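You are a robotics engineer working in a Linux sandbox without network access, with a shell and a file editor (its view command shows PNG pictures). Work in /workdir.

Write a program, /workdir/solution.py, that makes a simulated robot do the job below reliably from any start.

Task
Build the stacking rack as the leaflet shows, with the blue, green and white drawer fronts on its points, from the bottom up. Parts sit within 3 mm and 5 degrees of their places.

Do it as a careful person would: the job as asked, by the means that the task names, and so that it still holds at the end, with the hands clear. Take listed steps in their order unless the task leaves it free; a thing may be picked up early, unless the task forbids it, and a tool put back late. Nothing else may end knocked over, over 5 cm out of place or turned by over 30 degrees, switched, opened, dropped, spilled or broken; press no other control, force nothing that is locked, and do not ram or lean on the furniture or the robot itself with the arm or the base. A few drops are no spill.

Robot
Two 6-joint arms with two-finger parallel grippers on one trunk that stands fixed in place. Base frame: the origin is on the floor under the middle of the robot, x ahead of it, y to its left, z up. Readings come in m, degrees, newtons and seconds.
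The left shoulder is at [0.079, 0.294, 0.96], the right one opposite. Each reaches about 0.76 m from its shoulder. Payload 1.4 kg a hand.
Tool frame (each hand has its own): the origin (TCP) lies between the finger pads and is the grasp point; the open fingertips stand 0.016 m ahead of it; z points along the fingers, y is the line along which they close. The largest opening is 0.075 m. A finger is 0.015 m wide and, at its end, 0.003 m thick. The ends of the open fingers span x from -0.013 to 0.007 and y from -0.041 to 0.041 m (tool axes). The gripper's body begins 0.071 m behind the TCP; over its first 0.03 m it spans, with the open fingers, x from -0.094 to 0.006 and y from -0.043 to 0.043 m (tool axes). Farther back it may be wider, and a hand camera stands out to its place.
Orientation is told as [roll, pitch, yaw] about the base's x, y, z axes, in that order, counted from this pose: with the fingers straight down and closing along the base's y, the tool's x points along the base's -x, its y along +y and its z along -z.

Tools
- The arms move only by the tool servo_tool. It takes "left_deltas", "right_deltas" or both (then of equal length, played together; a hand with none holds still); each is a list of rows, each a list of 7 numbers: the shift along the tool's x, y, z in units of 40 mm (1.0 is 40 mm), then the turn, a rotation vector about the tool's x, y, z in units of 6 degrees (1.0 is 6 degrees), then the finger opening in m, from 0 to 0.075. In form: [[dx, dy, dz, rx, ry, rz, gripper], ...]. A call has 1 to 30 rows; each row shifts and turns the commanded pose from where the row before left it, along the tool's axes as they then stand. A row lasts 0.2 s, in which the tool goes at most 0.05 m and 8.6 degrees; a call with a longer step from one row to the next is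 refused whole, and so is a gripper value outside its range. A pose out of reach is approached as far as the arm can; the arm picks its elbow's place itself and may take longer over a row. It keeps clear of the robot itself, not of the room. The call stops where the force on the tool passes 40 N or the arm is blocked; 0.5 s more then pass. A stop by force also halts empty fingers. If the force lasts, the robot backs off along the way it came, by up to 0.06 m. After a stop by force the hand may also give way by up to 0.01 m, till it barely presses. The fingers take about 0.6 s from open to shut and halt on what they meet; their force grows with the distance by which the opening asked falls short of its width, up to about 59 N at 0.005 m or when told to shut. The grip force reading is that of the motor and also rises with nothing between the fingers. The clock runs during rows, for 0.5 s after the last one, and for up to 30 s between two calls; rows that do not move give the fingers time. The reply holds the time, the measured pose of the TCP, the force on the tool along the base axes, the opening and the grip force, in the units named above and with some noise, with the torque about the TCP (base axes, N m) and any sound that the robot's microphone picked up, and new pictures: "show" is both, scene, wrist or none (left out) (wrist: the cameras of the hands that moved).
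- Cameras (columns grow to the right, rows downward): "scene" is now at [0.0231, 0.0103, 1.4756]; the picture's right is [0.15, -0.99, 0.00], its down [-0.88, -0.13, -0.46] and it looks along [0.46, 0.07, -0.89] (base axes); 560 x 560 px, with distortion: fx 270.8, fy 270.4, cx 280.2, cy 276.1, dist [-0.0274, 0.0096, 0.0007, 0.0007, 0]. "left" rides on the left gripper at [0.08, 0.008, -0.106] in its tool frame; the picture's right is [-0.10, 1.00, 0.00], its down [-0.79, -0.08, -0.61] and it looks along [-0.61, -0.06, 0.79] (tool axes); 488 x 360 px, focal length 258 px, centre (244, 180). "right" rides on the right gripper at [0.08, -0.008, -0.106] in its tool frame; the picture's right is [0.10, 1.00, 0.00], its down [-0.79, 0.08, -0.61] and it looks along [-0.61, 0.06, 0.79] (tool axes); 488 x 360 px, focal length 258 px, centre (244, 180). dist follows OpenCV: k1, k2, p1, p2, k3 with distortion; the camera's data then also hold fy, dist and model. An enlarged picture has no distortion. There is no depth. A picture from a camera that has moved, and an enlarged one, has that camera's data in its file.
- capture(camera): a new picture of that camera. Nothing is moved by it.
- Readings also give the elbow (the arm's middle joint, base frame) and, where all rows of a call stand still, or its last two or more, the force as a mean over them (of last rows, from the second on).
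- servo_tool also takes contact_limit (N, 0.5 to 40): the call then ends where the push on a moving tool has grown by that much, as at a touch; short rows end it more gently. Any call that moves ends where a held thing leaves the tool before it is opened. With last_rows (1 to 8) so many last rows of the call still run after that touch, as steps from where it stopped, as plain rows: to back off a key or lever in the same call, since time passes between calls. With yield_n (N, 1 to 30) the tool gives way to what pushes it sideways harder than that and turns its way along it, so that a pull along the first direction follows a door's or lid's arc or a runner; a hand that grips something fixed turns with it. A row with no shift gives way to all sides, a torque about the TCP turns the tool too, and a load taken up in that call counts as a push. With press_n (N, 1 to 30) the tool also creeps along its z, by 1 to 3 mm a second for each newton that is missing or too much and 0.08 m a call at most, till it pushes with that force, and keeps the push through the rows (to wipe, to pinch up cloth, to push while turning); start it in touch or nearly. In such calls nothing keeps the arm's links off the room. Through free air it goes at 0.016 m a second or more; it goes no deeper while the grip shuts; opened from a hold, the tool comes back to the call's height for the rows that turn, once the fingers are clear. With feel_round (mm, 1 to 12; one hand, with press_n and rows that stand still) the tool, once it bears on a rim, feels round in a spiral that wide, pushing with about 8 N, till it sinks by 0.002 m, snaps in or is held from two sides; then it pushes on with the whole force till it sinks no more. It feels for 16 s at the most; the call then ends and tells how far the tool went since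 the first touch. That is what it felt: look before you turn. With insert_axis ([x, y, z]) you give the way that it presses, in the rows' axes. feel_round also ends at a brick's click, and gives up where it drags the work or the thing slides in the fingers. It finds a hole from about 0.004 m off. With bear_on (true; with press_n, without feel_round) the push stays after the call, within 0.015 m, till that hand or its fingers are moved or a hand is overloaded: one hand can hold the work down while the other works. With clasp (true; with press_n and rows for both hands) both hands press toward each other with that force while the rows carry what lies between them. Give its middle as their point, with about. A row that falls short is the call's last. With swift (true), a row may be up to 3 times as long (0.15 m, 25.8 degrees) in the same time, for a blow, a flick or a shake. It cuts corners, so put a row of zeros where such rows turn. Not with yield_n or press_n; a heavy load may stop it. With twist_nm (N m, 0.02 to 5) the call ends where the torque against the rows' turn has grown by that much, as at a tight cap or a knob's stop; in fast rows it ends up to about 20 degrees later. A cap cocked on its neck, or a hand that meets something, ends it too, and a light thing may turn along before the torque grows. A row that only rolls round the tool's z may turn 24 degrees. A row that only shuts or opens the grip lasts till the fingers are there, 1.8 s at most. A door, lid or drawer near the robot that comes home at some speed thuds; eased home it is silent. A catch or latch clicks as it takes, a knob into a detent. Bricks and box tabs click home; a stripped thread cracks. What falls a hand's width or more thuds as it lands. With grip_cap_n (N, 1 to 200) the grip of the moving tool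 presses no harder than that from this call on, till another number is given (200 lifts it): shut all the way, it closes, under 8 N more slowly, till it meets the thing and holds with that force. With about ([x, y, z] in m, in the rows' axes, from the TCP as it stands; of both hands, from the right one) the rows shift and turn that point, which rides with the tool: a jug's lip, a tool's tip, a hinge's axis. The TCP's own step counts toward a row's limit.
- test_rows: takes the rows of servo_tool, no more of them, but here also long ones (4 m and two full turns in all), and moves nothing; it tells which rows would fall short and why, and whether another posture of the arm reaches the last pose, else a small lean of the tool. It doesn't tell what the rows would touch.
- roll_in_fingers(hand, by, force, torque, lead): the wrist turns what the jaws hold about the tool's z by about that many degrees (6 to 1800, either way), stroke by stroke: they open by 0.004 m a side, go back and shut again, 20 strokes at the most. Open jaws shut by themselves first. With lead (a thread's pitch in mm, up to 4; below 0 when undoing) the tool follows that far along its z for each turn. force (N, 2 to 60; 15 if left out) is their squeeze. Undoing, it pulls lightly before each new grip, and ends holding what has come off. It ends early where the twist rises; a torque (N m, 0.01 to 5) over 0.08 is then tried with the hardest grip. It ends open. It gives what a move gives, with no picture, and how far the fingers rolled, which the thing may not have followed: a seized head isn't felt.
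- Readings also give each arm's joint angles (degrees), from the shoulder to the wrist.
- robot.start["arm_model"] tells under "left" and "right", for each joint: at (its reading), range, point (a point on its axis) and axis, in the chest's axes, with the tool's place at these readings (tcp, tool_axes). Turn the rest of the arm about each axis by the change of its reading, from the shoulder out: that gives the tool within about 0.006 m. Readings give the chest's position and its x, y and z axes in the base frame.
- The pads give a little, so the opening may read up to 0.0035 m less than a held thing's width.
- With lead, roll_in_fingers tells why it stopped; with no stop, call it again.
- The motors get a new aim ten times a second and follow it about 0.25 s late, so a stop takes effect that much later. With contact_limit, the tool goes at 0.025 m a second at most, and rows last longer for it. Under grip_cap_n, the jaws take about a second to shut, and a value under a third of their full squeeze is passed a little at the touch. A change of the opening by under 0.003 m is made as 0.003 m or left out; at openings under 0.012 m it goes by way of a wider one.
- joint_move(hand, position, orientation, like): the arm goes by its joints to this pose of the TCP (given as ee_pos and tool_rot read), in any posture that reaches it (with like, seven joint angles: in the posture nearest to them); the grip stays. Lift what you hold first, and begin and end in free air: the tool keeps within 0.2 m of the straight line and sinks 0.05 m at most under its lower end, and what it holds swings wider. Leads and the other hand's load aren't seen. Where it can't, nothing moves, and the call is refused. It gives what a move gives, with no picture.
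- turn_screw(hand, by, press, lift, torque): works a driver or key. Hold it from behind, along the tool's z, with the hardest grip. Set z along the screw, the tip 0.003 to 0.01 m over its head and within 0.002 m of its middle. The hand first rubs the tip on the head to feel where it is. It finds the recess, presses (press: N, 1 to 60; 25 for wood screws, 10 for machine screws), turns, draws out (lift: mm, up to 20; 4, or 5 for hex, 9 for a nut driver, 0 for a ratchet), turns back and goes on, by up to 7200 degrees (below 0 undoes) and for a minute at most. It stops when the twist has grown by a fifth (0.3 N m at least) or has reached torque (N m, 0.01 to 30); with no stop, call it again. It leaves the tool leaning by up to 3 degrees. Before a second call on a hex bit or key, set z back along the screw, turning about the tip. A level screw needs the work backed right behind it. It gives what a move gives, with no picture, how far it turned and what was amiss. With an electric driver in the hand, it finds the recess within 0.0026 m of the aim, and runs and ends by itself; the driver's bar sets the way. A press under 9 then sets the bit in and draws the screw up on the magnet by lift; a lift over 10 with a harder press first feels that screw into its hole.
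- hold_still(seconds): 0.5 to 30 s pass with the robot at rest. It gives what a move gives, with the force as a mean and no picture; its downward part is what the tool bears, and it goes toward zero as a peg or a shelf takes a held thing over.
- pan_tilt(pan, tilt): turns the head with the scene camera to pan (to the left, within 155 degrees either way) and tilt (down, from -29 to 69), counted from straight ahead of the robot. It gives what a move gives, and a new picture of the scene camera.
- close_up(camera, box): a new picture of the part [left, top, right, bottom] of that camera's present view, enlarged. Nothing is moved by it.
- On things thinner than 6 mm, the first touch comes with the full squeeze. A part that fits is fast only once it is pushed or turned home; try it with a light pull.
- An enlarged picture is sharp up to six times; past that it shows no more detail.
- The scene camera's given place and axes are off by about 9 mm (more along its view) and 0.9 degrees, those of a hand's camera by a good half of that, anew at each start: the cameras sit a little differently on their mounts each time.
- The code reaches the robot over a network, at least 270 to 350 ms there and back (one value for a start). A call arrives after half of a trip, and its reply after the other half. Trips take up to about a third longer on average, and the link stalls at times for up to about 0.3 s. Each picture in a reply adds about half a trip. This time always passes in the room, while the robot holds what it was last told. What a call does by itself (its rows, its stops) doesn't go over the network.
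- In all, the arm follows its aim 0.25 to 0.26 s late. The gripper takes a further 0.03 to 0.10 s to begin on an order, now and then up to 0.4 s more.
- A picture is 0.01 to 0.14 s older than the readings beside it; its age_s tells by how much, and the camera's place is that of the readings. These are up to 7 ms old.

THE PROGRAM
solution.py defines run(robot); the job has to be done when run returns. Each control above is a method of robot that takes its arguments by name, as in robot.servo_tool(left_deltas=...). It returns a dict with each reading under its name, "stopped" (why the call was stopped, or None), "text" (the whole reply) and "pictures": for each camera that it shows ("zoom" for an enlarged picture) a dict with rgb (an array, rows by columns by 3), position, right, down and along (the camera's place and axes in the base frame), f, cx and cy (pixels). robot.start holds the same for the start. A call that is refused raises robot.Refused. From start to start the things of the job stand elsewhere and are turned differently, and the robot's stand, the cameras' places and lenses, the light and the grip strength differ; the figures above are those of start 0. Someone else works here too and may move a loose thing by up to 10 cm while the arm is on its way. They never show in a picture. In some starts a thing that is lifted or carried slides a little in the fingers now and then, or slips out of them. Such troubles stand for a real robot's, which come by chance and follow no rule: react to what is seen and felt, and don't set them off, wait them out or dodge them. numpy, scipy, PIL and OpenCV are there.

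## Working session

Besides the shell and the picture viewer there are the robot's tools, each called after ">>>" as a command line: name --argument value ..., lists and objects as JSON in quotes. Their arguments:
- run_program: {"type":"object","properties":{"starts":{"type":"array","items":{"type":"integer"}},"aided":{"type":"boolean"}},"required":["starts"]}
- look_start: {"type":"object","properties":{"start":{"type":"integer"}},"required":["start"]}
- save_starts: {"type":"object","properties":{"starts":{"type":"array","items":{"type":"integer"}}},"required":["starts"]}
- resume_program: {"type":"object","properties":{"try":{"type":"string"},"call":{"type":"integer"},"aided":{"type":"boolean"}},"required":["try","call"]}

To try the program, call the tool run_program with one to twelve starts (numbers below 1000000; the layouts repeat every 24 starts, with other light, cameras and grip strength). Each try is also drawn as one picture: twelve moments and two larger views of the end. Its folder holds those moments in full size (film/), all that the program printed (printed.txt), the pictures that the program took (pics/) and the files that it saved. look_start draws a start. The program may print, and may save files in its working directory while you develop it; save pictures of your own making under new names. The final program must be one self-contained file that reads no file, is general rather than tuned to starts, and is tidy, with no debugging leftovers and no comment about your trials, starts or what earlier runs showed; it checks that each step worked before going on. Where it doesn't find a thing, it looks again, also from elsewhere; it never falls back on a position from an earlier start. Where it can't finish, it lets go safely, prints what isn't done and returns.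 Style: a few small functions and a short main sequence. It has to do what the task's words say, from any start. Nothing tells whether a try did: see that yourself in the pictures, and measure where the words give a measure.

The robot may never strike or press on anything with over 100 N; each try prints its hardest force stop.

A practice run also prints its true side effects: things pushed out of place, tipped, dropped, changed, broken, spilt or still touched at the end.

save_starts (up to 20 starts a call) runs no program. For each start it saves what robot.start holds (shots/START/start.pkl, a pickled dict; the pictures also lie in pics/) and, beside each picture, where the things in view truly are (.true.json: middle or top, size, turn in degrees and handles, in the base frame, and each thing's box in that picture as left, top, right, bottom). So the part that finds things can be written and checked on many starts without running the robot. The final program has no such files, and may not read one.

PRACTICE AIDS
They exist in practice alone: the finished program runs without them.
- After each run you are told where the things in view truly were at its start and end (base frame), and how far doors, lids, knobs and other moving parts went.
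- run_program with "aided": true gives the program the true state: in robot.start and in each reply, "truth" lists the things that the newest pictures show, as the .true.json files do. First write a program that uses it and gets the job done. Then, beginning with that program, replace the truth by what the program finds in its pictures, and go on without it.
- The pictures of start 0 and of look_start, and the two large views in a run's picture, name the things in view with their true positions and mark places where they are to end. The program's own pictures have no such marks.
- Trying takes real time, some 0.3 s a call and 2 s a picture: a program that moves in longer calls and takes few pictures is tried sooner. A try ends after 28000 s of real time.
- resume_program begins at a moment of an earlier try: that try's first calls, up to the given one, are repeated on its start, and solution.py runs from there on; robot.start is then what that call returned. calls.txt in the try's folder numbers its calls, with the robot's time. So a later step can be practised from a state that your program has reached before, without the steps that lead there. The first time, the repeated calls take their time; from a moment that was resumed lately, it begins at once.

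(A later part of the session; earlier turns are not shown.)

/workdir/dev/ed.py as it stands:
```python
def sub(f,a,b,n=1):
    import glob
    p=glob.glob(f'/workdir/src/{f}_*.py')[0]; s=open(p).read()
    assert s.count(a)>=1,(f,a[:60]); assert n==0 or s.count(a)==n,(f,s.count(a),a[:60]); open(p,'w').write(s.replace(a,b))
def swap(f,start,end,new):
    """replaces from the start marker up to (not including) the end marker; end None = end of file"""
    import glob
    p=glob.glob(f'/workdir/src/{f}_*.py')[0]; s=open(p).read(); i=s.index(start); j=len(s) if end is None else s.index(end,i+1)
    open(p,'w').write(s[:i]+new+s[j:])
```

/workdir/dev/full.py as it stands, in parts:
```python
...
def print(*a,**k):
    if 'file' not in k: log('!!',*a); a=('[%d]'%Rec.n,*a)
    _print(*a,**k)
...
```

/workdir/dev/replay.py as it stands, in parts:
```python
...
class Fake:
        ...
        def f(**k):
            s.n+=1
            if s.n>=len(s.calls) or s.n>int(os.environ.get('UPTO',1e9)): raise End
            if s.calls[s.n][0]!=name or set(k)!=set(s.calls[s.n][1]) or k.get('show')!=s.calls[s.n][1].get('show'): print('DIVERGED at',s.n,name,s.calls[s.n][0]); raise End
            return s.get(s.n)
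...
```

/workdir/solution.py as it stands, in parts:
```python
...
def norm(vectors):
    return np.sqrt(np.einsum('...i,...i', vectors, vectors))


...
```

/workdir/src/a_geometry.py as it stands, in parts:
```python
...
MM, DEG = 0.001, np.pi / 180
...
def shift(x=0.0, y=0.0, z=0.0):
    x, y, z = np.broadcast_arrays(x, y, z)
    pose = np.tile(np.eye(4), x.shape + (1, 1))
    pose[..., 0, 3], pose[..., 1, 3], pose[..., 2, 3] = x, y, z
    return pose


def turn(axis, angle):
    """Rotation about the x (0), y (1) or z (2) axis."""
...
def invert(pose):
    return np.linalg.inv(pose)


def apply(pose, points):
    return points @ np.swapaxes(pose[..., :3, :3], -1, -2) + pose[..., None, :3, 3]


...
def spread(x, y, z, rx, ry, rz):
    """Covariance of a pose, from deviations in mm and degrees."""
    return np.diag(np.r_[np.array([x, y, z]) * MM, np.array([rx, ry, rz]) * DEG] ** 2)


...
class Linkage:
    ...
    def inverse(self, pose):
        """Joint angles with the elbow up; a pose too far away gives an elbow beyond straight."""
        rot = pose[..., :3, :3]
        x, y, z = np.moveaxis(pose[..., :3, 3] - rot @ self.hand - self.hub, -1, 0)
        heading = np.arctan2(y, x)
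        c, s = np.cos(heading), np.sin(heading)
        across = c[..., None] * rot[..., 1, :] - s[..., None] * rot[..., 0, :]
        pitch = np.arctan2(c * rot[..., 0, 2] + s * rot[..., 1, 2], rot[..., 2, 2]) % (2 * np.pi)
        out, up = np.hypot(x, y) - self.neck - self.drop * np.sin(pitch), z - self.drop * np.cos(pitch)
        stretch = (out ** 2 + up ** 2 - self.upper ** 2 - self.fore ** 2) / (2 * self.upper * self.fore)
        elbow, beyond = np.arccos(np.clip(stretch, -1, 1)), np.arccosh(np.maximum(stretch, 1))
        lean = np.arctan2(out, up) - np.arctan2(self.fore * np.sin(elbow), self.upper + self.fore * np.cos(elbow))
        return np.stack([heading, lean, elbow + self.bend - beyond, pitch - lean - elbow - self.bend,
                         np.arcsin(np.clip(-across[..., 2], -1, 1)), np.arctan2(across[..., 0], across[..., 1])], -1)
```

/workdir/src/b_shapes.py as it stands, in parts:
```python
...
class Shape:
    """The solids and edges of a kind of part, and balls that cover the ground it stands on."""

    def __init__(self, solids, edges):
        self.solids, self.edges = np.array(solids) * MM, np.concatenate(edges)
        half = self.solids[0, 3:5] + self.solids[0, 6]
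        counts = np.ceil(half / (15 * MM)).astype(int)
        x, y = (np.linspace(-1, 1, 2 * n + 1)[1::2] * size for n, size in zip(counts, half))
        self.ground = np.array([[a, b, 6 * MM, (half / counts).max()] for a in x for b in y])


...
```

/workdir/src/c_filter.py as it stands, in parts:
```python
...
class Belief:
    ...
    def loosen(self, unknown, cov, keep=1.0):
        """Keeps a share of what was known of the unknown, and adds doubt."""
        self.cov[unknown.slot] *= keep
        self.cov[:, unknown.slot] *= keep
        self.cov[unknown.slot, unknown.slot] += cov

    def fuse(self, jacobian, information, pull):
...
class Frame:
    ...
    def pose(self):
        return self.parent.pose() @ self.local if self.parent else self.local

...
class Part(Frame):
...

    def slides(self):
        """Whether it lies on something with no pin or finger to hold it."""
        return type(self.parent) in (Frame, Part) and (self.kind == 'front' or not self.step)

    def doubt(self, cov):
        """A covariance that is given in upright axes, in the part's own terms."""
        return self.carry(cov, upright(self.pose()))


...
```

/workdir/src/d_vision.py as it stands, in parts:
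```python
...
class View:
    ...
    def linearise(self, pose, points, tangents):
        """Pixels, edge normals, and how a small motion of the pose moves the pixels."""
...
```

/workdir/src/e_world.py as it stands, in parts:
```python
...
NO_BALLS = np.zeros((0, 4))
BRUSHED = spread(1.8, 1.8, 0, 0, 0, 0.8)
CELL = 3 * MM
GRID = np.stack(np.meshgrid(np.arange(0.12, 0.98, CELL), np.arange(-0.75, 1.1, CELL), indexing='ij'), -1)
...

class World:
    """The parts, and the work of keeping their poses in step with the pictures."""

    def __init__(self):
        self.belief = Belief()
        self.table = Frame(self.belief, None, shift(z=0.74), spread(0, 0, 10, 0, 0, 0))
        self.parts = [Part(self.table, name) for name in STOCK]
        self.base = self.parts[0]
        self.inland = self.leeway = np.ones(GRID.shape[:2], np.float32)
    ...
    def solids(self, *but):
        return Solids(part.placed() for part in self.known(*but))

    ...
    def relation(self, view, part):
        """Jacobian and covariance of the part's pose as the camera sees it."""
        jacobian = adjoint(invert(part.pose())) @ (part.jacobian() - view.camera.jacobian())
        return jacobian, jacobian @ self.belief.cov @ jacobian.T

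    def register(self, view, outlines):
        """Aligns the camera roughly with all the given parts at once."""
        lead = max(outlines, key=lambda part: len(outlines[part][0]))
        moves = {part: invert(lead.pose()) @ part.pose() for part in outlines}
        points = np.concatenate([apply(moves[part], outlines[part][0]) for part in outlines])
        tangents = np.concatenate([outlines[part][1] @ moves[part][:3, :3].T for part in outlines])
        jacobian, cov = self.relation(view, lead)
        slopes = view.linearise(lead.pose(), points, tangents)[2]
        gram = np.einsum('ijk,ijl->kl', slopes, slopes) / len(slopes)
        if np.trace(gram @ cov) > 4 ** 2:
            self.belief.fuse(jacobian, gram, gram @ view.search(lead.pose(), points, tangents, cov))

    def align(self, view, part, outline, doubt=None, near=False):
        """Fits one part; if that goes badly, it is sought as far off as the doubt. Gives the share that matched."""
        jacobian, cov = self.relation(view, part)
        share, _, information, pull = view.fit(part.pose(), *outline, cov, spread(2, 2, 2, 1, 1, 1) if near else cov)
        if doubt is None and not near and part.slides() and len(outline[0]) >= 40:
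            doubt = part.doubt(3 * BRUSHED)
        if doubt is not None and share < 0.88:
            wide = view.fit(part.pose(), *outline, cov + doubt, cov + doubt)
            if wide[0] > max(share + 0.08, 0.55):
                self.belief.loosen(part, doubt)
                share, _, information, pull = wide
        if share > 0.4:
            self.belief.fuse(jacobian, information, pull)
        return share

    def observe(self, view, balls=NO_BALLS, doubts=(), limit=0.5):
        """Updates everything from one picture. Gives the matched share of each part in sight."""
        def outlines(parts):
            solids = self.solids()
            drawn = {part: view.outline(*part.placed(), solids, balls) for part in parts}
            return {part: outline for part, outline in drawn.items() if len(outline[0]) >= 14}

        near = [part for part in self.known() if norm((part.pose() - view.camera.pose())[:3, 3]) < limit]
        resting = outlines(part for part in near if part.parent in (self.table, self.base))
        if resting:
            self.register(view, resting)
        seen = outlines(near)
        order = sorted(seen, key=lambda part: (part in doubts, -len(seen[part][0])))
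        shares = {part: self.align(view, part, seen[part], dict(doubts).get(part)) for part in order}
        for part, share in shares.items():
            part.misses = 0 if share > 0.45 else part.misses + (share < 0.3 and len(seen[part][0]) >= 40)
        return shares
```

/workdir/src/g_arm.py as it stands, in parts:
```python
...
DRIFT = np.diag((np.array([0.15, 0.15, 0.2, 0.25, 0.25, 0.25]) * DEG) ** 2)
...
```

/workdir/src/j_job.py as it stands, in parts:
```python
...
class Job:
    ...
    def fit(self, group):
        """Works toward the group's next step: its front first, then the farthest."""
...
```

```bash
cd /workdir; cp -r src src_019; cd dev; cat > e6.py <<'E'
from ed import *
# kinematics
sub('a','''        elbow, beyond = np.arccos(np.clip(stretch, -1, 1)), np.arccosh(np.maximum(stretch, 1))
''','''        elbow = np.arccos(np.clip(stretch, -1, 1)) - np.arccosh(np.clip(stretch, 1, 3))
''')
sub('a','elbow + self.bend - beyond, pitch','elbow + self.bend, pitch')
# shapes
sub('b','''        self.ground = np.array([[a, b, 6 * MM, (half / counts).max()] for a in x for b in y])
''','''        z = np.arange(6 * MM, 2 * self.solids[0, 5], 26 * MM)
        self.ground = np.array([[*centre, (half / counts).max()] for centre in itertools.product(x, y, z)])


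def tipped(axis, angle, middle, height):
    """The pose of a part that has tipped over about the axis, with its middle at that height."""
    return shift(z=height * MM) @ turn(axis, angle * DEG) @ shift(z=-middle * MM)
''')
sub('b','''and balls that cover the ground it stands on."""''','''and balls that cover its body."""''')
open('/workdir/src/b_shapes.py','a').write('''TIPPED = {'rail': [tipped(0, angle, 6, 13) for angle in (90, -90, 138.5, -138.5)], 'tie': [tipped(0, 90, 6, 12.5)],
          'post': [tipped(1, angle, 31, 11) for angle in (90, -90)]}
''')
sub('c','''    def slides(self):''','''    def tipped(self):
        return self.pose()[2, 2] < 0.5

    def slides(self):''')
# vision
sub('e',"BRUSHED = spread(1.8, 1.8, 0, 0, 0, 0.8)\n","BRUSHED = spread(1.8, 1.8, 0, 0, 0, 0.8)\n")
swap('e','    def register(','    def align(','''    def register(self, view, outlines, unknown, doubt):
        """Aligns the given parts roughly, all at once. If that goes badly, the unknown may be off by the doubt."""
        if sum(len(points) for points, _ in outlines.values()) < 40:
            return
        lead = min(outlines, key=lambda part: np.trace(self.relation(view, part)[1][:3, :3]))
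        moves = {part: invert(lead.pose()) @ part.pose() for part in outlines}
        points = np.concatenate([apply(moves[part], outlines[part][0]) for part in outlines])
        tangents = np.concatenate([outlines[part][1] @ moves[part][:3, :3].T for part in outlines])
        every = 1 + len(points) // 400
        outline = lead.pose(), points[::every], tangents[::every]
        jacobian, cov = self.relation(view, lead)
        share, step = view.fit(*outline, cov, cov)[:2]
        if share < 0.8 and doubt.any():
            cov = cov + jacobian[:, unknown.slot] @ doubt @ jacobian[:, unknown.slot].T
            wide = view.fit(*outline, cov, cov)
            if wide[0] > max(share + 0.05, 0.55):
                self.belief.loosen(unknown, doubt)
                step = wide[1]
        slopes = view.linearise(*outline)[2]
        gram = np.einsum('ijk,ijl->kl', slopes, slopes) / len(slopes)
        self.belief.fuse(jacobian, gram, gram @ step)

''')
sub('e','''    def observe(self, view, balls=NO_BALLS, doubts=(), limit=0.5):''','''    def observe(self, view, balls=NO_BALLS, doubts=(), limit=0.5):''')
sub('e','''        resting = outlines(part for part in near if part.parent in (self.table, self.base))
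        if resting:
            self.register(view, resting)
''','''        resting = outlines(part for part in near if part.parent in (self.table, self.base))
        rack = {part: outline for part, outline in resting.items() if part is self.base or not part.slides()}
        self.register(view, resting, *view.camera.play)
        self.register(view, rack, self.base, 3 * BRUSHED)
''')
E
python3 - <<'E'
import re
s=open('/workdir/dev/e6.py').read()
s=s.replace("self.register(view, resting, *view.camera.play)","arm = view.camera.parent\n        self.register(view, resting, *(arm.drift, 8 * DRIFT) if arm else (view.camera, 0 * DRIFT))")
s+='''
sub('g',"DRIFT = np.diag((np.array([0.15, 0.15, 0.2, 0.25, 0.25, 0.25]) * DEG) ** 2)\\n","")
sub('e',"CELL = 3 * MM\\n","DRIFT = np.diag((np.array([0.15, 0.15, 0.2, 0.25, 0.25, 0.25]) * DEG) ** 2)     # of the joints' errors with posture\\nCELL = 3 * MM\\n")
'''
open('/workdir/dev/e6.py','w').write(s)
E
python3 e6.py; cat lib.py | head -30; cat replay.py
```

```text
import sys,json,pickle,glob,time,os
sys.path.insert(0,'/workdir/dev')
def source(upto='z'):
    return ''.join(open(f).read() for f in sorted(glob.glob('/workdir/src/*.py')) if os.path.basename(f)[0]<=upto)
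from PIL import Image
def load(png):
    d=json.load(open(png[:-4]+'.json')); import numpy as np
    d={k:(np.array(v) if isinstance(v,list) else v) for k,v in d.items()}
    d['rgb']=np.array(Image.open(png).convert('RGB')); return d
from mont import mont
def overlay(G,world,view,balls=None,scale=2,shares=None):
    import cv2,numpy as np
    im=cv2.resize(view.rgb,None,fx=scale,fy=scale,interpolation=cv2.INTER_CUBIC); S=world.solids()
    for part in world.known():
        P,T=view.outline(part.shape if hasattr(part,'step') else part,part.pose(),S,G['NO_BALLS'] if balls is None else balls)
        if not len(P): continue
        uv,n,_=view.linearise(part.pose(),P,T); m=view.nearest_edges(uv,n,2)
        for u,e in zip(uv,m): cv2.circle(im,tuple(int(x) for x in ((u+.5)*scale-.5)*16),14,(0,255,0) if abs(e)<1 else (255,0,0),-1,cv2.LINE_AA,4)
        if shares and part in shares: cv2.putText(im,'%.2f'%shares[part],tuple(int(x) for x in uv.mean(0)*scale),0,0.45,(0,255,255),1,cv2.LINE_AA)
    return im
"""replay.py RUN [experiment files] ; env SHOW=call numbers, QUIET"""
from lib import *
import numpy as np
class End(BaseException): pass
class Fake:
    class Refused(Exception): pass
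    def __init__(s,d):
        s.d=d;f=open(d+'/calls.pkl','rb');s.calls=[]
        try:
            while 1: s.calls.append(pickle.load(f))
        except (EOFError,pickle.UnpicklingError): pass
        s.files={};it={c:iter(sorted(glob.glob(f'{d}/pics/*_{c}.png'),key=lambda f:int(os.path.basename(f).split('_')[0]))) for c in ('left','right','scene','zoom')}
        for n,c in enumerate(s.calls):
            for cam in c[2].get('pictures') or {}: s.files[n,cam]=next(it[cam],None)
        s.n=0;s.start=s.get(0);s.strict=True
    def get(s,n):
        r=dict(s.calls[n][2])
        if r.get('pictures'):
            r['pictures']={c:dict(p,rgb=np.array(Image.open(s.files[n,c]).convert('RGB'))) for c,p in r['pictures'].items()}
        return r
    def __getattr__(s,name):
        def f(**k):
            s.n+=1
            if s.n>=len(s.calls) or s.n>int(os.environ.get('UPTO',1e9)): raise End
            if s.calls[s.n][0]!=name or set(k)!=set(s.calls[s.n][1]) or k.get('show')!=s.calls[s.n][1].get('show'): print('DIVERGED at',s.n,name,s.calls[s.n][0]); raise End
            return s.get(s.n)
        return f
def replay(run,src=None,on_view=None,quiet=False):
    d=glob.glob(f'/workdir/runs/{run}')[0]; G={'REPLAY':True,'ON_VIEW':on_view and (lambda *a:on_view(G,*a))}
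    exec(compile(src or open(d+'/solution.py').read(),'solution.py','exec'),G)
    if quiet: G['log']=lambda *a:None
    try: G["run"](Fake(d))
    except Exception as e: print("TROUBLE",repr(e))
    except End: pass
    return G
if __name__=='__main__':
    show=[int(x) for x in os.environ.get('SHOW','').split()];ims=[];lab=[]
    if show: os.environ.setdefault('UPTO',str(max(show)))
    def on_view(G,world,view,balls,out):
        if G['Rec'].n in show:
            sc=float(os.environ.get('SC',1.6)); lab.append(G['Rec'].n)
            if view.size[0]<600: ims.append(overlay(G,world,view,balls,sc,out))
            else:
                z=float(os.environ.get('HZ',1.5)); o=overlay(G,world,view,balls,z,out) if not os.environ.get('RAW') else np.array(Image.fromarray(view.rgb).resize((int(1800*z),int(1200*z)),Image.BICUBIC))
                at=world.base.pose()[:3,3]+[0,0,.1] if not os.environ.get('AT') else np.array(eval(os.environ['AT']))
                u,v=(view.project(G['apply'](G['invert'](view.camera.pose()),at[None]))[0]*z).astype(int); w,h=int(244*sc),int(180*sc)
                ims.append(o[max(v-h,0):v+h,max(u-w,0):u+w])
    src=source()+''.join(open('/workdir/dev/'+f).read() for f in sys.argv[2:]) if len(sys.argv)>2 else None
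    replay(sys.argv[1],src,on_view,bool(os.environ.get('QUIET',show)))
    if ims: mont(ims,'/workdir/v/a.png',min(len(ims),int(os.environ.get('COLS',2))),1,lab)
```

```bash
cd /workdir/dev; cat > tee.py <<'E'
"""tee.py RUN : one-step comparison of the present observe with the run's own"""
from replay import *
import copy,re
run=sys.argv[1]; d=glob.glob(f'/workdir/runs/{run}')[0]
G={'REPLAY':True}; exec(compile(open(d+'/solution.py').read(),'s','exec'),G); G['log']=lambda *a:None; G['_print']=lambda *a,**k:None
new=open('/workdir/src/e_world.py').read(); new=new[new.index('class World'):].replace('class World','class NewWorld'); exec(new,G)
W,N=G['World'],G['NewWorld']; old=W.observe; R=[]; T=[0,0]
def observe(w,view,balls=G['NO_BALLS'],doubts=(),limit=.5):
    B=w.belief; cov=B.cov.copy(); st=[dict(vars(u)) for u in B.unknowns]; w.__class__=N; t=time.process_time()
    a=w.observe(view,balls,doubts,limit); T[0]+=time.process_time()-t; pa=np.linalg.inv(view.camera.pose())@w.base.pose()
    w.__class__=W; B.cov=cov
    for u,s in zip(B.unknowns,st): vars(u).update(s)
    t=time.process_time(); b=old(w,view,balls,doubts,limit); T[1]+=time.process_time()-t; pb=np.linalg.inv(view.camera.pose())@w.base.pose()
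    k=[p for p in a if p in b and p.parent in(w.table,w.base)]
    if k: R.append((G['Rec'].n,np.mean([a[p] for p in k]),np.mean([b[p] for p in k]),len(k),np.linalg.norm((np.linalg.inv(pa)@pb)[:3,3])*1e3))
    return b
W.observe=observe
try: G['run'](Fake(d))
except End: pass
R=np.array(R); f=lambda S:' '.join('%d:%.2f>%.2f'%(r[0],r[2],r[1]) for r in S[:14])
print(run,'n',len(R),'mean old %.3f new %.3f'%(R[:,2].mean(),R[:,1].mean()),'cpu %.0f %.0f'%(T[1],T[0]),'\n better',f(R[R[:,1]>R[:,2]+.07]),'\n worse',f(R[R[:,1]<R[:,2]-.05]))
E
(python3 tee.py 019_start130; python3 tee.py 019_start128) > /tmp/t1 2>&1 & (python3 tee.py 019_start126; python3 tee.py 019_start129) >/tmp/t2 2>&1; wait; cat /tmp/t1 /tmp/t2
```

```text
019_start130 n 315 mean old 0.842 new 0.872 cpu 53 62 
 better 293:0.59>0.87 294:0.48>0.79 295:0.52>0.89 296:0.49>0.90 297:0.53>0.75 298:0.59>0.90 299:0.65>0.90 300:0.60>0.90 301:0.54>0.89 302:0.55>0.89 303:0.56>0.76 304:0.64>0.88 305:0.61>0.92 306:0.57>0.90 
 worse 
s:378: RuntimeWarning: divide by zero encountered in divide
s:378: RuntimeWarning: invalid value encountered in divide
019_start128 n 176 mean old 0.902 new 0.902 cpu 29 30 
 better  
 worse 54:0.96>0.90 58:0.94>0.80
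019_start126 n 265 mean old 0.873 new 0.878 cpu 45 50 
 better 139:0.21>0.88 274:0.68>0.77 444:0.57>0.85 460:0.62>0.76 467:0.59>0.66 
 worse 447:0.76>0.70 459:0.93>0.80
019_start129 n 299 mean old 0.867 new 0.874 cpu 50 54 
 better 244:0.11>0.82 264:0.13>0.70 429:0.69>0.87 485:0.64>0.91 503:0.46>0.63 526:0.73>0.88 528:0.75>0.83 561:0.84>0.92 572:0.78>0.86 585:0.76>0.84 
 worse 540:0.81>0.74 560:0.93>0.84
```

```bash
cd /workdir; wc -l src/*; cat src/a_geometry.py src/b_shapes.py
```

```text
  140 src/a_geometry.py
  101 src/b_shapes.py
  136 src/c_filter.py
  125 src/d_vision.py
  115 src/e_world.py
  151 src/f_survey.py
  224 src/g_arm.py
  224 src/h_plan.py
  201 src/i_hands.py
  412 src/j_job.py
 1829 total
"""Builds the stacking rack: rails, drawer fronts, posts and ties, in the leaflet's order.

One Kalman filter holds the poses of the parts, the cameras' places and the arms' errors, and is
fed by matching the parts' edges in the pictures. A planner picks grips, resting places and paths
that are in reach and clear of everything, and each move is checked by sight.
"""
import contextlib
import functools
import itertools

import cv2
import numpy as np
from scipy.ndimage import gaussian_filter1d
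from scipy.spatial.transform import Rotation
from scipy.stats import siegelslopes

cv2.setNumThreads(1)
MM, DEG = 0.001, np.pi / 180
X, Y, Z = np.eye(3)


class Trouble(Exception):
    """A step did not work."""


# ---------------------------------------------------------------- poses

def shift(x=0.0, y=0.0, z=0.0):
    x, y, z = np.broadcast_arrays(x, y, z)
    pose = np.tile(np.eye(4), x.shape + (1, 1))
    pose[..., 0, 3], pose[..., 1, 3], pose[..., 2, 3] = x, y, z
    return pose


def turn(axis, angle):
    """Rotation about the x (0), y (1) or z (2) axis."""
    i, j = (axis + 1) % 3, (axis + 2) % 3
    pose = np.tile(np.eye(4), np.shape(angle) + (1, 1))
    pose[..., i, i] = pose[..., j, j] = np.cos(angle)
    pose[..., j, i] = np.sin(angle)
    pose[..., i, j] = -pose[..., j, i]
    return pose


def from_step(step):
    """The pose that a shift and a rotation vector stand for."""
    pose = shift(*step[:3])
    pose[:3, :3] = Rotation.from_rotvec(np.array(step[3:])).as_matrix()
    return pose


def to_step(pose):
    return np.r_[pose[:3, 3], Rotation.from_matrix(pose[:3, :3]).as_rotvec()]


def invert(pose):
    return np.linalg.inv(pose)


def apply(pose, points):
    return points @ np.swapaxes(pose[..., :3, :3], -1, -2) + pose[..., None, :3, 3]


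def upright(pose):
    return shift(*pose[:3, 3])


def bearing(vectors):
    return np.arctan2(vectors[..., 1], vectors[..., 0])


def adjoint(pose):
    """Carries a small motion from the pose's own axes to its parent's."""
    out = np.zeros((6, 6))
    out[:3, :3] = out[3:, 3:] = pose[:3, :3]
    out[:3, 3:] = np.cross(pose[:3, 3], pose[:3, :3].T).T
    return out


def norm(vectors):
    return np.sqrt(np.einsum('...i,...i', vectors, vectors))


def unit(vectors):
    return vectors / np.maximum(norm(vectors), 1e-12)[..., None]


def spread(x, y, z, rx, ry, rz):
    """Covariance of a pose, from deviations in mm and degrees."""
    return np.diag(np.r_[np.array([x, y, z]) * MM, np.array([rx, ry, rz]) * DEG] ** 2)


# ---------------------------------------------------------------- kinematics

class Linkage:
    """An arm's ideal geometry: base turn, three pitch joints, side tilt and roll."""

    def __init__(self, model, chest):
        hub, shoulder, _, elbow, wrist, side, _ = np.array(model['point']) + chest
        axes, at = np.array(model['axis']), np.array(model['at']) * DEG
        self.hub = np.r_[hub[:2], shoulder[2]]
        self.neck = norm(shoulder - self.hub)
        self.upper, self.fore = norm(elbow - shoulder), norm(wrist - elbow)
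        self.bend = at[3] - np.arccos(unit(elbow - shoulder) @ unit(wrist - elbow))
        centre = side - axes[5] * (axes[5] @ (side - wrist))
        self.drop = norm(centre - wrist)
        self.hand = np.array(model['tool_axes']) @ (np.array(model['tcp']) + chest - centre)
        ranges = np.array(model['range'])[[0, 1, 3, 4, 5, 6]] * DEG
        ranges[0], ranges[2, 0], ranges[4] = (-2.0, 2.0), self.bend, ranges[4] - np.pi / 2
        self.low, self.high = ranges.T

    def frames(self, q):
        """The six joints' frames and the tool's, for any array of joint angles."""
        q = np.moveaxis(q, -1, 0)
        return list(itertools.accumulate([
            shift(*self.hub) @ turn(2, q[0]), shift(self.neck) @ turn(1, q[1]),
            shift(z=self.upper) @ turn(1, q[2] - self.bend), shift(z=self.fore) @ turn(1, q[3] + self.bend),
            shift(z=self.drop) @ turn(0, q[4]), turn(2, q[5]), shift(*self.hand)], np.matmul))

    def forward(self, q):
        return self.frames(q)[-1]

    def screws(self, q):
        """The motion of the tool that each joint causes, one column a joint."""
        return np.array([adjoint(f)[:, 3 + a] for f, a in zip(self.frames(q), (2, 1, 1, 1, 0, 2))]).T

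    def inverse(self, pose):
        """Joint angles with the elbow up; a pose too far away gives an elbow beyond straight."""
        rot = pose[..., :3, :3]
        x, y, z = np.moveaxis(pose[..., :3, 3] - rot @ self.hand - self.hub, -1, 0)
        heading = np.arctan2(y, x)
        c, s = np.cos(heading), np.sin(heading)
        across = c[..., None] * rot[..., 1, :] - s[..., None] * rot[..., 0, :]
        pitch = np.arctan2(c * rot[..., 0, 2] + s * rot[..., 1, 2], rot[..., 2, 2]) % (2 * np.pi)
        out, up = np.hypot(x, y) - self.neck - self.drop * np.sin(pitch), z - self.drop * np.cos(pitch)
        stretch = (out ** 2 + up ** 2 - self.upper ** 2 - self.fore ** 2) / (2 * self.upper * self.fore)
        elbow = np.arccos(np.clip(stretch, -1, 1)) - np.arccosh(np.clip(stretch, 1, 3))
        lean = np.arctan2(out, up) - np.arctan2(self.fore * np.sin(elbow), self.upper + self.fore * np.cos(elbow))
        return np.stack([heading, lean, elbow + self.bend, pitch - lean - elbow - self.bend,
                         np.arcsin(np.clip(-across[..., 2], -1, 1)), np.arctan2(across[..., 0], across[..., 1])], -1)


# ---------------------------------------------------------------- the parts' shapes (mm)
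# An edge is sampled in rows of: point, tangent, the normals of its two faces, and a radius that
# is not zero only where it is the outline of a round surface, whose place depends on the view.
# A solid is a row of: centre, half sizes, and the radius that rounds it as seen from above.

def edge_line(a, b, normal_a=0 * Z, normal_b=0 * Z):
    count = max(2, int(norm(np.subtract(b, a)) / 4))
    points = np.linspace(a, b, count + 2)[1:-1]
    return np.c_[points * MM, np.tile(np.r_[unit(np.subtract(b, a)), normal_a, normal_b, 0], (count, 1))]


def rounded(edges, radius):
    """The outlines of the surfaces that lie at the radius around the edges."""
    return [edge + side * radius * MM * np.eye(13)[12] for edge in edges for side in (-1, 1)]


def frustum_edges(foot, top):
    """The edges between two four-cornered outlines that run anticlockwise."""
    foot, top = np.array(foot, float), np.array(top, float)
    sides = unit(np.cross(np.roll(foot, -1, 0) - foot, top - foot))
    return [edge for i in range(4) for edge in (edge_line(foot[i - 1], foot[i], -Z, sides[i - 1]),
                                                edge_line(top[i - 1], top[i], Z, sides[i - 1]),
                                                edge_line(foot[i], top[i], sides[i - 1], sides[i]))]


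def slab_edges(length, width, height, inset=0.0):
    corners = np.array([[1, 1, 0], [-1, 1, 0], [-1, -1, 0], [1, -1, 0]]) * [length / 2 - inset, width / 2 - inset, 0]
    return frustum_edges(corners + inset * Z, corners + (height - inset) * Z)


def ring_edge(x, y, z, radius, slope_a, slope_b):
    """A circle between two faces; a slope is the angle of a face's normal above the horizon."""
    angles = np.linspace(0, 2 * np.pi, int(8 + 1.6 * radius), endpoint=False)
    out = np.c_[np.cos(angles), np.sin(angles), 0 * angles]
    normals = [out * np.cos(slope * DEG) + Z * np.sin(slope * DEG) for slope in (slope_a, slope_b)]
    return np.c_[(out * radius + [x, y, z]) * MM, np.cross(Z, out), normals[0], normals[1], 0 * angles]


def barrel_edges(x, y, low, high, radius):
    return rounded([edge_line((x, y, low), (x, y, high))], radius)


def pin_edges(x, y, low, high):
    return [*barrel_edges(x, y, low, high - 2, 5), ring_edge(x, y, high - 1.7, 5, 0, 45),
            ring_edge(x, y, high, 3.3, 90, 90)]


def point_edges(x):
    corners = np.array([X, Y, -X, -Y])
    return frustum_edges(8.1 * corners + [x, 0, 12], 1.7 * corners + [x, 0, 22])


def hole_edges(x):
    return [ring_edge(x, 0, 12, 5.4, 90, 90), ring_edge(x, 0, 0, 5.4, -90, -90)]


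def slab(length, width, height):
    return [0, 0, height / 2, length / 2, width / 2, height / 2, 0]


def rod(x, y, low, high, radius):
    return [x, y, (low + high) / 2, 0, 0, (high - low) / 2, radius]


class Shape:
    """The solids and edges of a kind of part, and balls that cover its body."""

    def __init__(self, solids, edges):
        self.solids, self.edges = np.array(solids) * MM, np.concatenate(edges)
        half = self.solids[0, 3:5] + self.solids[0, 6]
        counts = np.ceil(half / (15 * MM)).astype(int)
        x, y = (np.linspace(-1, 1, 2 * n + 1)[1::2] * size for n, size in zip(counts, half))
        z = np.arange(6 * MM, 2 * self.solids[0, 5], 26 * MM)
        self.ground = np.array([[*centre, (half / counts).max()] for centre in itertools.product(x, y, z)])


def tipped(axis, angle, middle, height):
    """The pose of a part that has tipped over about the axis, with its middle at that height."""
    return shift(z=height * MM) @ turn(axis, angle * DEG) @ shift(z=-middle * MM)


PINS = [(x, y) for x in (-85, 85) for y in (-64, 64)]
POINTS = (-28.5, 28.5)
SHAPES = {
    'base': Shape([slab(230, 176, 20), *(rod(x, y, 20, 48, 5) for x, y in PINS)],
                  [*rounded(slab_edges(230, 176, 20, 2), 2), *(edge for x, y in PINS for edge in pin_edges(x, y, 20, 48))]),
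    'rail': Shape([slab(158, 26, 12), *(rod(x, 0, 12, 22, 5) for x in POINTS)],
                  [*slab_edges(158, 26, 12), *hole_edges(-64), *hole_edges(64),
                   *(edge for x in POINTS for edge in point_edges(x))]),
    'tie': Shape([slab(200, 25, 12)], [*slab_edges(200, 25, 12), *hole_edges(-85), *hole_edges(85)]),
    'post': Shape([rod(0, 0, 0, 62, 11), rod(0, 0, 62, 90, 5)],
                  [*barrel_edges(0, 0, 0, 62, 11), ring_edge(0, 0, 0, 11, -90, 0), ring_edge(0, 0, 19, 11, 0, 0),
                   ring_edge(0, 0, 62, 11, 0, 90), *pin_edges(0, 0, 62, 90)]),
    'front': Shape([slab(240, 90, 18), rod(0, 0, 18, 42, 11)],
                   [*rounded([*slab_edges(240, 90, 18, 2), ring_edge(0, 0, 40, 9, 0, 90)], 2),
                    *barrel_edges(0, 0, 29, 40, 11), ring_edge(0, 0, 18, 8, 0, 0)]),
}
TIPPED = {'rail': [tipped(0, angle, 6, 13) for angle in (90, -90, 138.5, -138.5)], 'tie': [tipped(0, 90, 6, 12.5)],
          'post': [tipped(1, angle, 31, 11) for angle in (90, -90)]}
```

```bash
cd /workdir; cat src/g_arm.py
```

```text
# ---------------------------------------------------------------- the arms

STIFFNESS = np.array([80, 80, 80, 10, 10, 10.0])            # N m a radian
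SHAKE = np.outer([0.8, -0.62, 0.46, -0.32, 0.2, -0.1, 0], [1, 0, 0, 0, 1, 1]) * DEG  # frees joints from friction
LEANS = np.arange(-40, 20) * DEG
CRUISE = 0.11                                               # over the table; clears a standing post
WEIGHTS = {'front': 2.6, 'post': 0.6, 'rail': 0.25, 'tie': 0.3, 'base': 0.0}  # N


def ball_row(a, b, radius):
    """Balls that fill the space between two centres (mm)."""
    count = 1 + int(np.ceil(norm(np.subtract(b, a)) / (1.4 * radius)))
    return np.c_[np.linspace(a, b, count), np.full(count, radius)] * MM


FINGER = np.concatenate([ball_row((6.5 - r, r, z), (back + r, r, z), r) for z, back, r in (
    (14.3, -6.5, 1.7), (10.5, -10, 2.2), (5.5, -14, 2.9), (-1, -19, 3.7), (-9, -26, 4.9), (-19, -36, 6.5),
    (-32, -52, 9.5), (-50, -92, 14))])
HAND = np.concatenate([*(ball_row((-6, y, -77), (-85, y, -77), 14) for y in (-33, -11, 11, 33)),
                       ball_row((-44, 0, -110), (-44, 0, -175), 30), ball_row((-85, -15, -97), (-85, 15, -97), 15),
                       ball_row((-5, 0, -122), (65, 0, -122), 9), ball_row((86, -8, -122), (86, 8, -122), 15)])
LINKS = {2: ball_row((0, 0, 0), (0, 0, 252), 38),
         3: np.r_[ball_row((-45, 0, 74), (-80, 0, 74), 32), ball_row((-45, 0, 30), (-45, 0, 30), 35)]}


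def place_balls(poses, balls):
    centres = apply(poses, balls[:, :3])
    return np.concatenate([centres, np.broadcast_to(balls[:, 3:], centres.shape[:-1] + (1,))], -1)


def hand_balls(opening):
    finger = FINGER + [0, opening / 2, 0, 0]
    return np.r_[finger, finger * [1, -1, 1, 1], HAND]


class Arm:
    """One arm: where its tool truly is, and how to bring it somewhere.

    Joint angles are those of the readings; poses are true ones.
    """

    def __init__(self, robot, world, side):
        self.robot, self.world, self.side, self.held = robot, world, side, None
        belief, start = world.belief, robot.start
        self.linkage = Linkage(start['arm_model'][side], np.array(start['chest position']))
        self.root = Frame(belief, None, np.eye(4), spread(2, 2, 2, 0.1, 0.1, 0.1))
        self.offset, self.drift = Angles(belief, np.eye(6) * (2.5 * DEG) ** 2), Angles(belief, DRIFT)
        self.aim = self.reading(start)
        self.q, self.width = self.linkage.inverse(self.aim), start[side + '_grip_width']
        self.opening, self.lag = self.width, np.zeros(6)
        mount = invert(self.aim) @ camera_pose(start['pictures'][side])
        self.camera = Frame(belief, self, mount, spread(4, 4, 5, 0.7, 0.7, 0.7))
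        self.home = np.array([90 if side == 'left' else -90, 0, 80, 80, 0, 0]) * DEG

    def reading(self, reply):
        pose = shift(*reply[self.side + '_ee_pos'])
        pose[:3, :3] = Rotation.from_euler('xyz', reply[self.side + '_tool_rot'], degrees=True).as_matrix()
        return pose @ turn(1, np.pi)

    def true(self, q):
        return q + self.offset.value + self.drift.value

    def pose(self, q=None):
        return self.root.pose() @ self.linkage.forward(self.true(self.q if q is None else q))

    def jacobian(self):
        out = self.root.jacobian()
        out[:, self.offset.slot] = out[:, self.drift.slot] = adjoint(self.root.pose()) @ self.linkage.screws(self.true(self.q))
        return out

    def joints(self, poses):
        return self.linkage.inverse(invert(self.root.pose()) @ poses) - self.true(0)

    def room(self, q):
        """The angle that is left to the nearest joint limit, or to a nearly straight elbow."""
        straight = np.minimum(q, self.true(q))[..., 2] - self.linkage.bend - 10 * DEG
        return np.minimum(np.minimum(q - self.linkage.low, self.linkage.high - q).min(-1), straight)

    def allowed(self, q, margin):
        return np.clip(q, self.linkage.low + margin + 8 * DEG * np.eye(6)[2], self.linkage.high - margin)

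    def nearest(self, poses):
        """Joint angles for poses in free air; to reach them, the tool leans about its TCP as little as will do."""
        x, y, z = np.moveaxis(poses[..., None, :3, 3], -1, 0)
        pivots = shift(x, y, z) @ turn(2, np.arctan2(y - self.linkage.hub[1], x - self.linkage.hub[0]))
        q = self.joints(pivots @ turn(1, LEANS) @ invert(pivots) @ poses[..., None, :, :])
        best = (np.abs(LEANS) + 8 * np.maximum(2 * DEG - self.room(q), 0)).argmin(-1)
        return self.allowed(np.take_along_axis(q, best[..., None, None], -2)[..., 0, :], 2 * DEG)

    def balls(self, q, opening, load=NO_BALLS):
        """The space that the arm takes up, with a load that is given in the tool's axes."""
        frames = [self.root.pose() @ frame for frame in self.linkage.frames(self.true(q))]
        return np.concatenate([place_balls(frames[-1], np.r_[hand_balls(opening), load]),
                               *(place_balls(frames[link], balls) for link, balls in LINKS.items())], -2)

    def space(self, q, opening):
        """The arm's balls, each with a margin that grows with its distance from the fingers."""
        balls = self.balls(q, opening)
        far = norm(balls[..., :3] - self.pose(q)[..., None, :3, 3])
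        balls[..., 3] += np.clip(0.06 * far - 2 * MM, 0, 0.012)
        return balls

    def droop(self, q):
        """How far the held part's weight bends each joint."""
        if not self.held:
            return np.zeros(6)
        force, centre = WEIGHTS[self.held.kind] * Z, (self.pose(q) @ self.held.local)[:3, 3]
        return self.linkage.screws(self.true(q)).T @ np.r_[force, np.cross(centre, force)] / STIFFNESS

    def drive(self, path, opening=None, rest=1, show=False):
        """Follows joint angles row by row, making up for lag and load. Gives the reply."""
        self.opening = np.clip(self.opening if opening is None else opening, 0, 0.075)
        rows = []
        for q in path:
            if self.room(q) < -20 * DEG:
                raise Trouble(f'the way leads out of the {self.side} arm\'s reach')
            aim = self.linkage.forward(self.allowed(q + self.lag + self.droop(q), 0.3 * DEG))
            while norm(to_step(invert(self.aim) @ aim)) > 1e-6:
                step = to_step(invert(self.aim) @ aim)
                step /= np.ceil(max(norm(step[:3]) / 0.048, norm(step[3:]) / (8.3 * DEG)))
                rows.append([*(step[:3] / 0.04), *(step[3:] / (6 * DEG)), self.opening])
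                self.aim = self.aim @ from_step(step)
        rows += [[0, 0, 0, 0, 0, 0, self.opening]] * max(rest, not rows)
        for first in range(0, len(rows), 30):
            deltas = {self.side + '_deltas': np.array(rows[first:first + 30], float).tolist()}
            reply = self.robot.servo_tool(**deltas, show='wrist' if show and first + 30 >= len(rows) else 'none')
            self.sense(reply)
            if reply['stopped']:
                self.regain(reply)
                raise Trouble(f"the {self.side} arm was stopped: {reply['stopped']}")
        self.world.brush(place_balls(self.pose(), hand_balls(self.width)))
        return reply

    def sense(self, reply):
        q = self.linkage.inverse(self.reading(reply))
        keep = np.exp(-np.abs(q - self.q).max() / (30 * DEG) - 0.01)
        self.drift.value *= keep
        self.world.belief.loosen(self.drift, (1 - keep ** 2) * DRIFT, keep)
        self.q, self.width = q, reply[self.side + '_grip_width']

    def regain(self, reply):
        """After a stop the robot's aim is unknown, so it is set to where the tool stands."""
        self.aim = self.reading(reply)
        with contextlib.suppress(self.robot.Refused):
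            self.sense(self.robot.joint_move(hand=self.side, position=reply[self.side + '_ee_pos'],
                                             orientation=reply[self.side + '_tool_rot'],
                                             like=reply[self.side + '_joint angles']))

    def line(self, goal, step):
        """Joint angles that take the tool straight to the goal."""
        start = self.pose()
        way = to_step(invert(start) @ goal)
        count = int(np.ceil(max(norm(way[:3]) / step, norm(way[3:]) / (4 * DEG), 1e-6)))
        return self.joints(np.array([start @ from_step(way * (i + 1) / count) for i in range(count)]))

    def sweep(self, a, b, step=0.035):
        """Joint angles that lead evenly from one posture to another."""
        poses = self.linkage.forward(np.linspace(a, b, 6))
        steps = np.array([to_step(invert(one) @ other) for one, other in zip(poses, poses[1:])])
        count = int(np.ceil(5 * max(norm(steps[:, :3]).max(), 0.3 * norm(steps[:, 3:]).max(), 1e-6) / step))
        return np.linspace(a, b, count + 1)[1:]

    def route(self, goal, opening):
        """A path to the goal's joint angles that keeps clear of everything."""
        solids, load = self.world.solids(self.held), NO_BALLS
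        if self.held:
            load = apply(self.held.local, self.held.shape.edges[::3, :3])
            load = np.c_[load, np.full(len(load), MM)]
        ends = self.pose(np.array([self.q, goal]))[:, :3, 3]

        @functools.cache
        def tightest(a, b):
            path = self.sweep(a, b, 0.015)
            away = norm(self.pose(path)[:, None, :3, 3] - ends).min(1)
            gaps = self.world.clearance(self.balls(path, opening, load), solids).min(1)
            return gaps[gaps < 0.35 * away - 2 * MM].min(initial=np.inf)

        def stations(q):
            out = turn(2, q[0])[:3, 0]
            moves = np.array([up * Z - back * out for up in (0, 0.03, 0.06, 0.1, 0.15, 0.21) for back in (0, 0.06, 0.14)])
            found = np.r_[[q], self.nearest(shift(*moves[1:].T) @ self.pose(q))]
            balls = self.balls(found, opening, load)
            low = np.maximum(self.world.table.pose()[2, 3] + CRUISE - (balls[..., 2] - balls[..., 3]).min(1), 0)
            return zip(norm(moves) + 5 * low * (norm(ends[0, :2] - ends[1, :2]) > 0.06), found)

        pairs = sorted(itertools.product(stations(self.q), stations(goal)), key=lambda pair: pair[0][0] + pair[1][0])
        for gap, ((_, a), (_, b)) in itertools.product((0.022, 0.01, 0.003, -0.003), pairs):
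            if all(tightest(tuple(one), tuple(other)) > gap for one, other in ((self.q, a), (b, goal), (a, b))):
                return np.concatenate([self.sweep(self.q, a), self.sweep(a, b), self.sweep(b, goal)])
        raise Trouble(f'the {self.side} arm has no clear path')

    def travel(self, goal, opening=None, show=False):
        widest = max(self.width, opening or 0)
        return self.drive(self.route(goal, widest), opening, rest=2, show=show)

    def hover(self, goal, learning):
        """Comes down on the goal from just above it, and learns by how much the joints lag."""
        down = self.joints(shift(z=np.linspace(8 * MM, 0, len(SHAKE))) @ goal)
        reply = self.drive(np.r_[self.line(shift(z=8 * MM) @ goal, 0.025), down + SHAKE], show=True)
        self.lag = np.clip(self.lag + learning * (down[-1] - self.q), -3 * DEG, 3 * DEG)
        return reply

    def plumb(self, goal, start, end, step, show=False):
        """Moves upright between two heights over the goal."""
        heights = np.linspace(start, end, 1 + int(np.ceil(abs(end - start) / step)))[1:]
        return self.drive(self.joints(shift(z=heights) @ goal), show=show)

    def rise(self, height):
        """Goes straight up, slowly at first, as far as the joints allow."""
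        heights = np.r_[3, 6, 10, 15, 21, 28, np.arange(40, 200, 15)] * MM
        return self.drive(self.nearest(shift(z=heights[heights <= height + MM]) @ self.pose()), rest=2, show=True)

    def grip(self, opening, show=False):
        return self.drive([], opening, rest=3, show=show)

    def fingers(self):
        """The balls of the hand that can be in its camera's view."""
        return place_balls(self.pose(), hand_balls(self.width)[:2 * len(FINGER) + 24])

    def look(self, reply, doubts=(), limit=0.5):
        """Brings the world up to date with the hand camera's picture in the reply."""
        return self.world.observe(View(reply['pictures'][self.side], self.camera), self.fingers(), doubts, limit)
```

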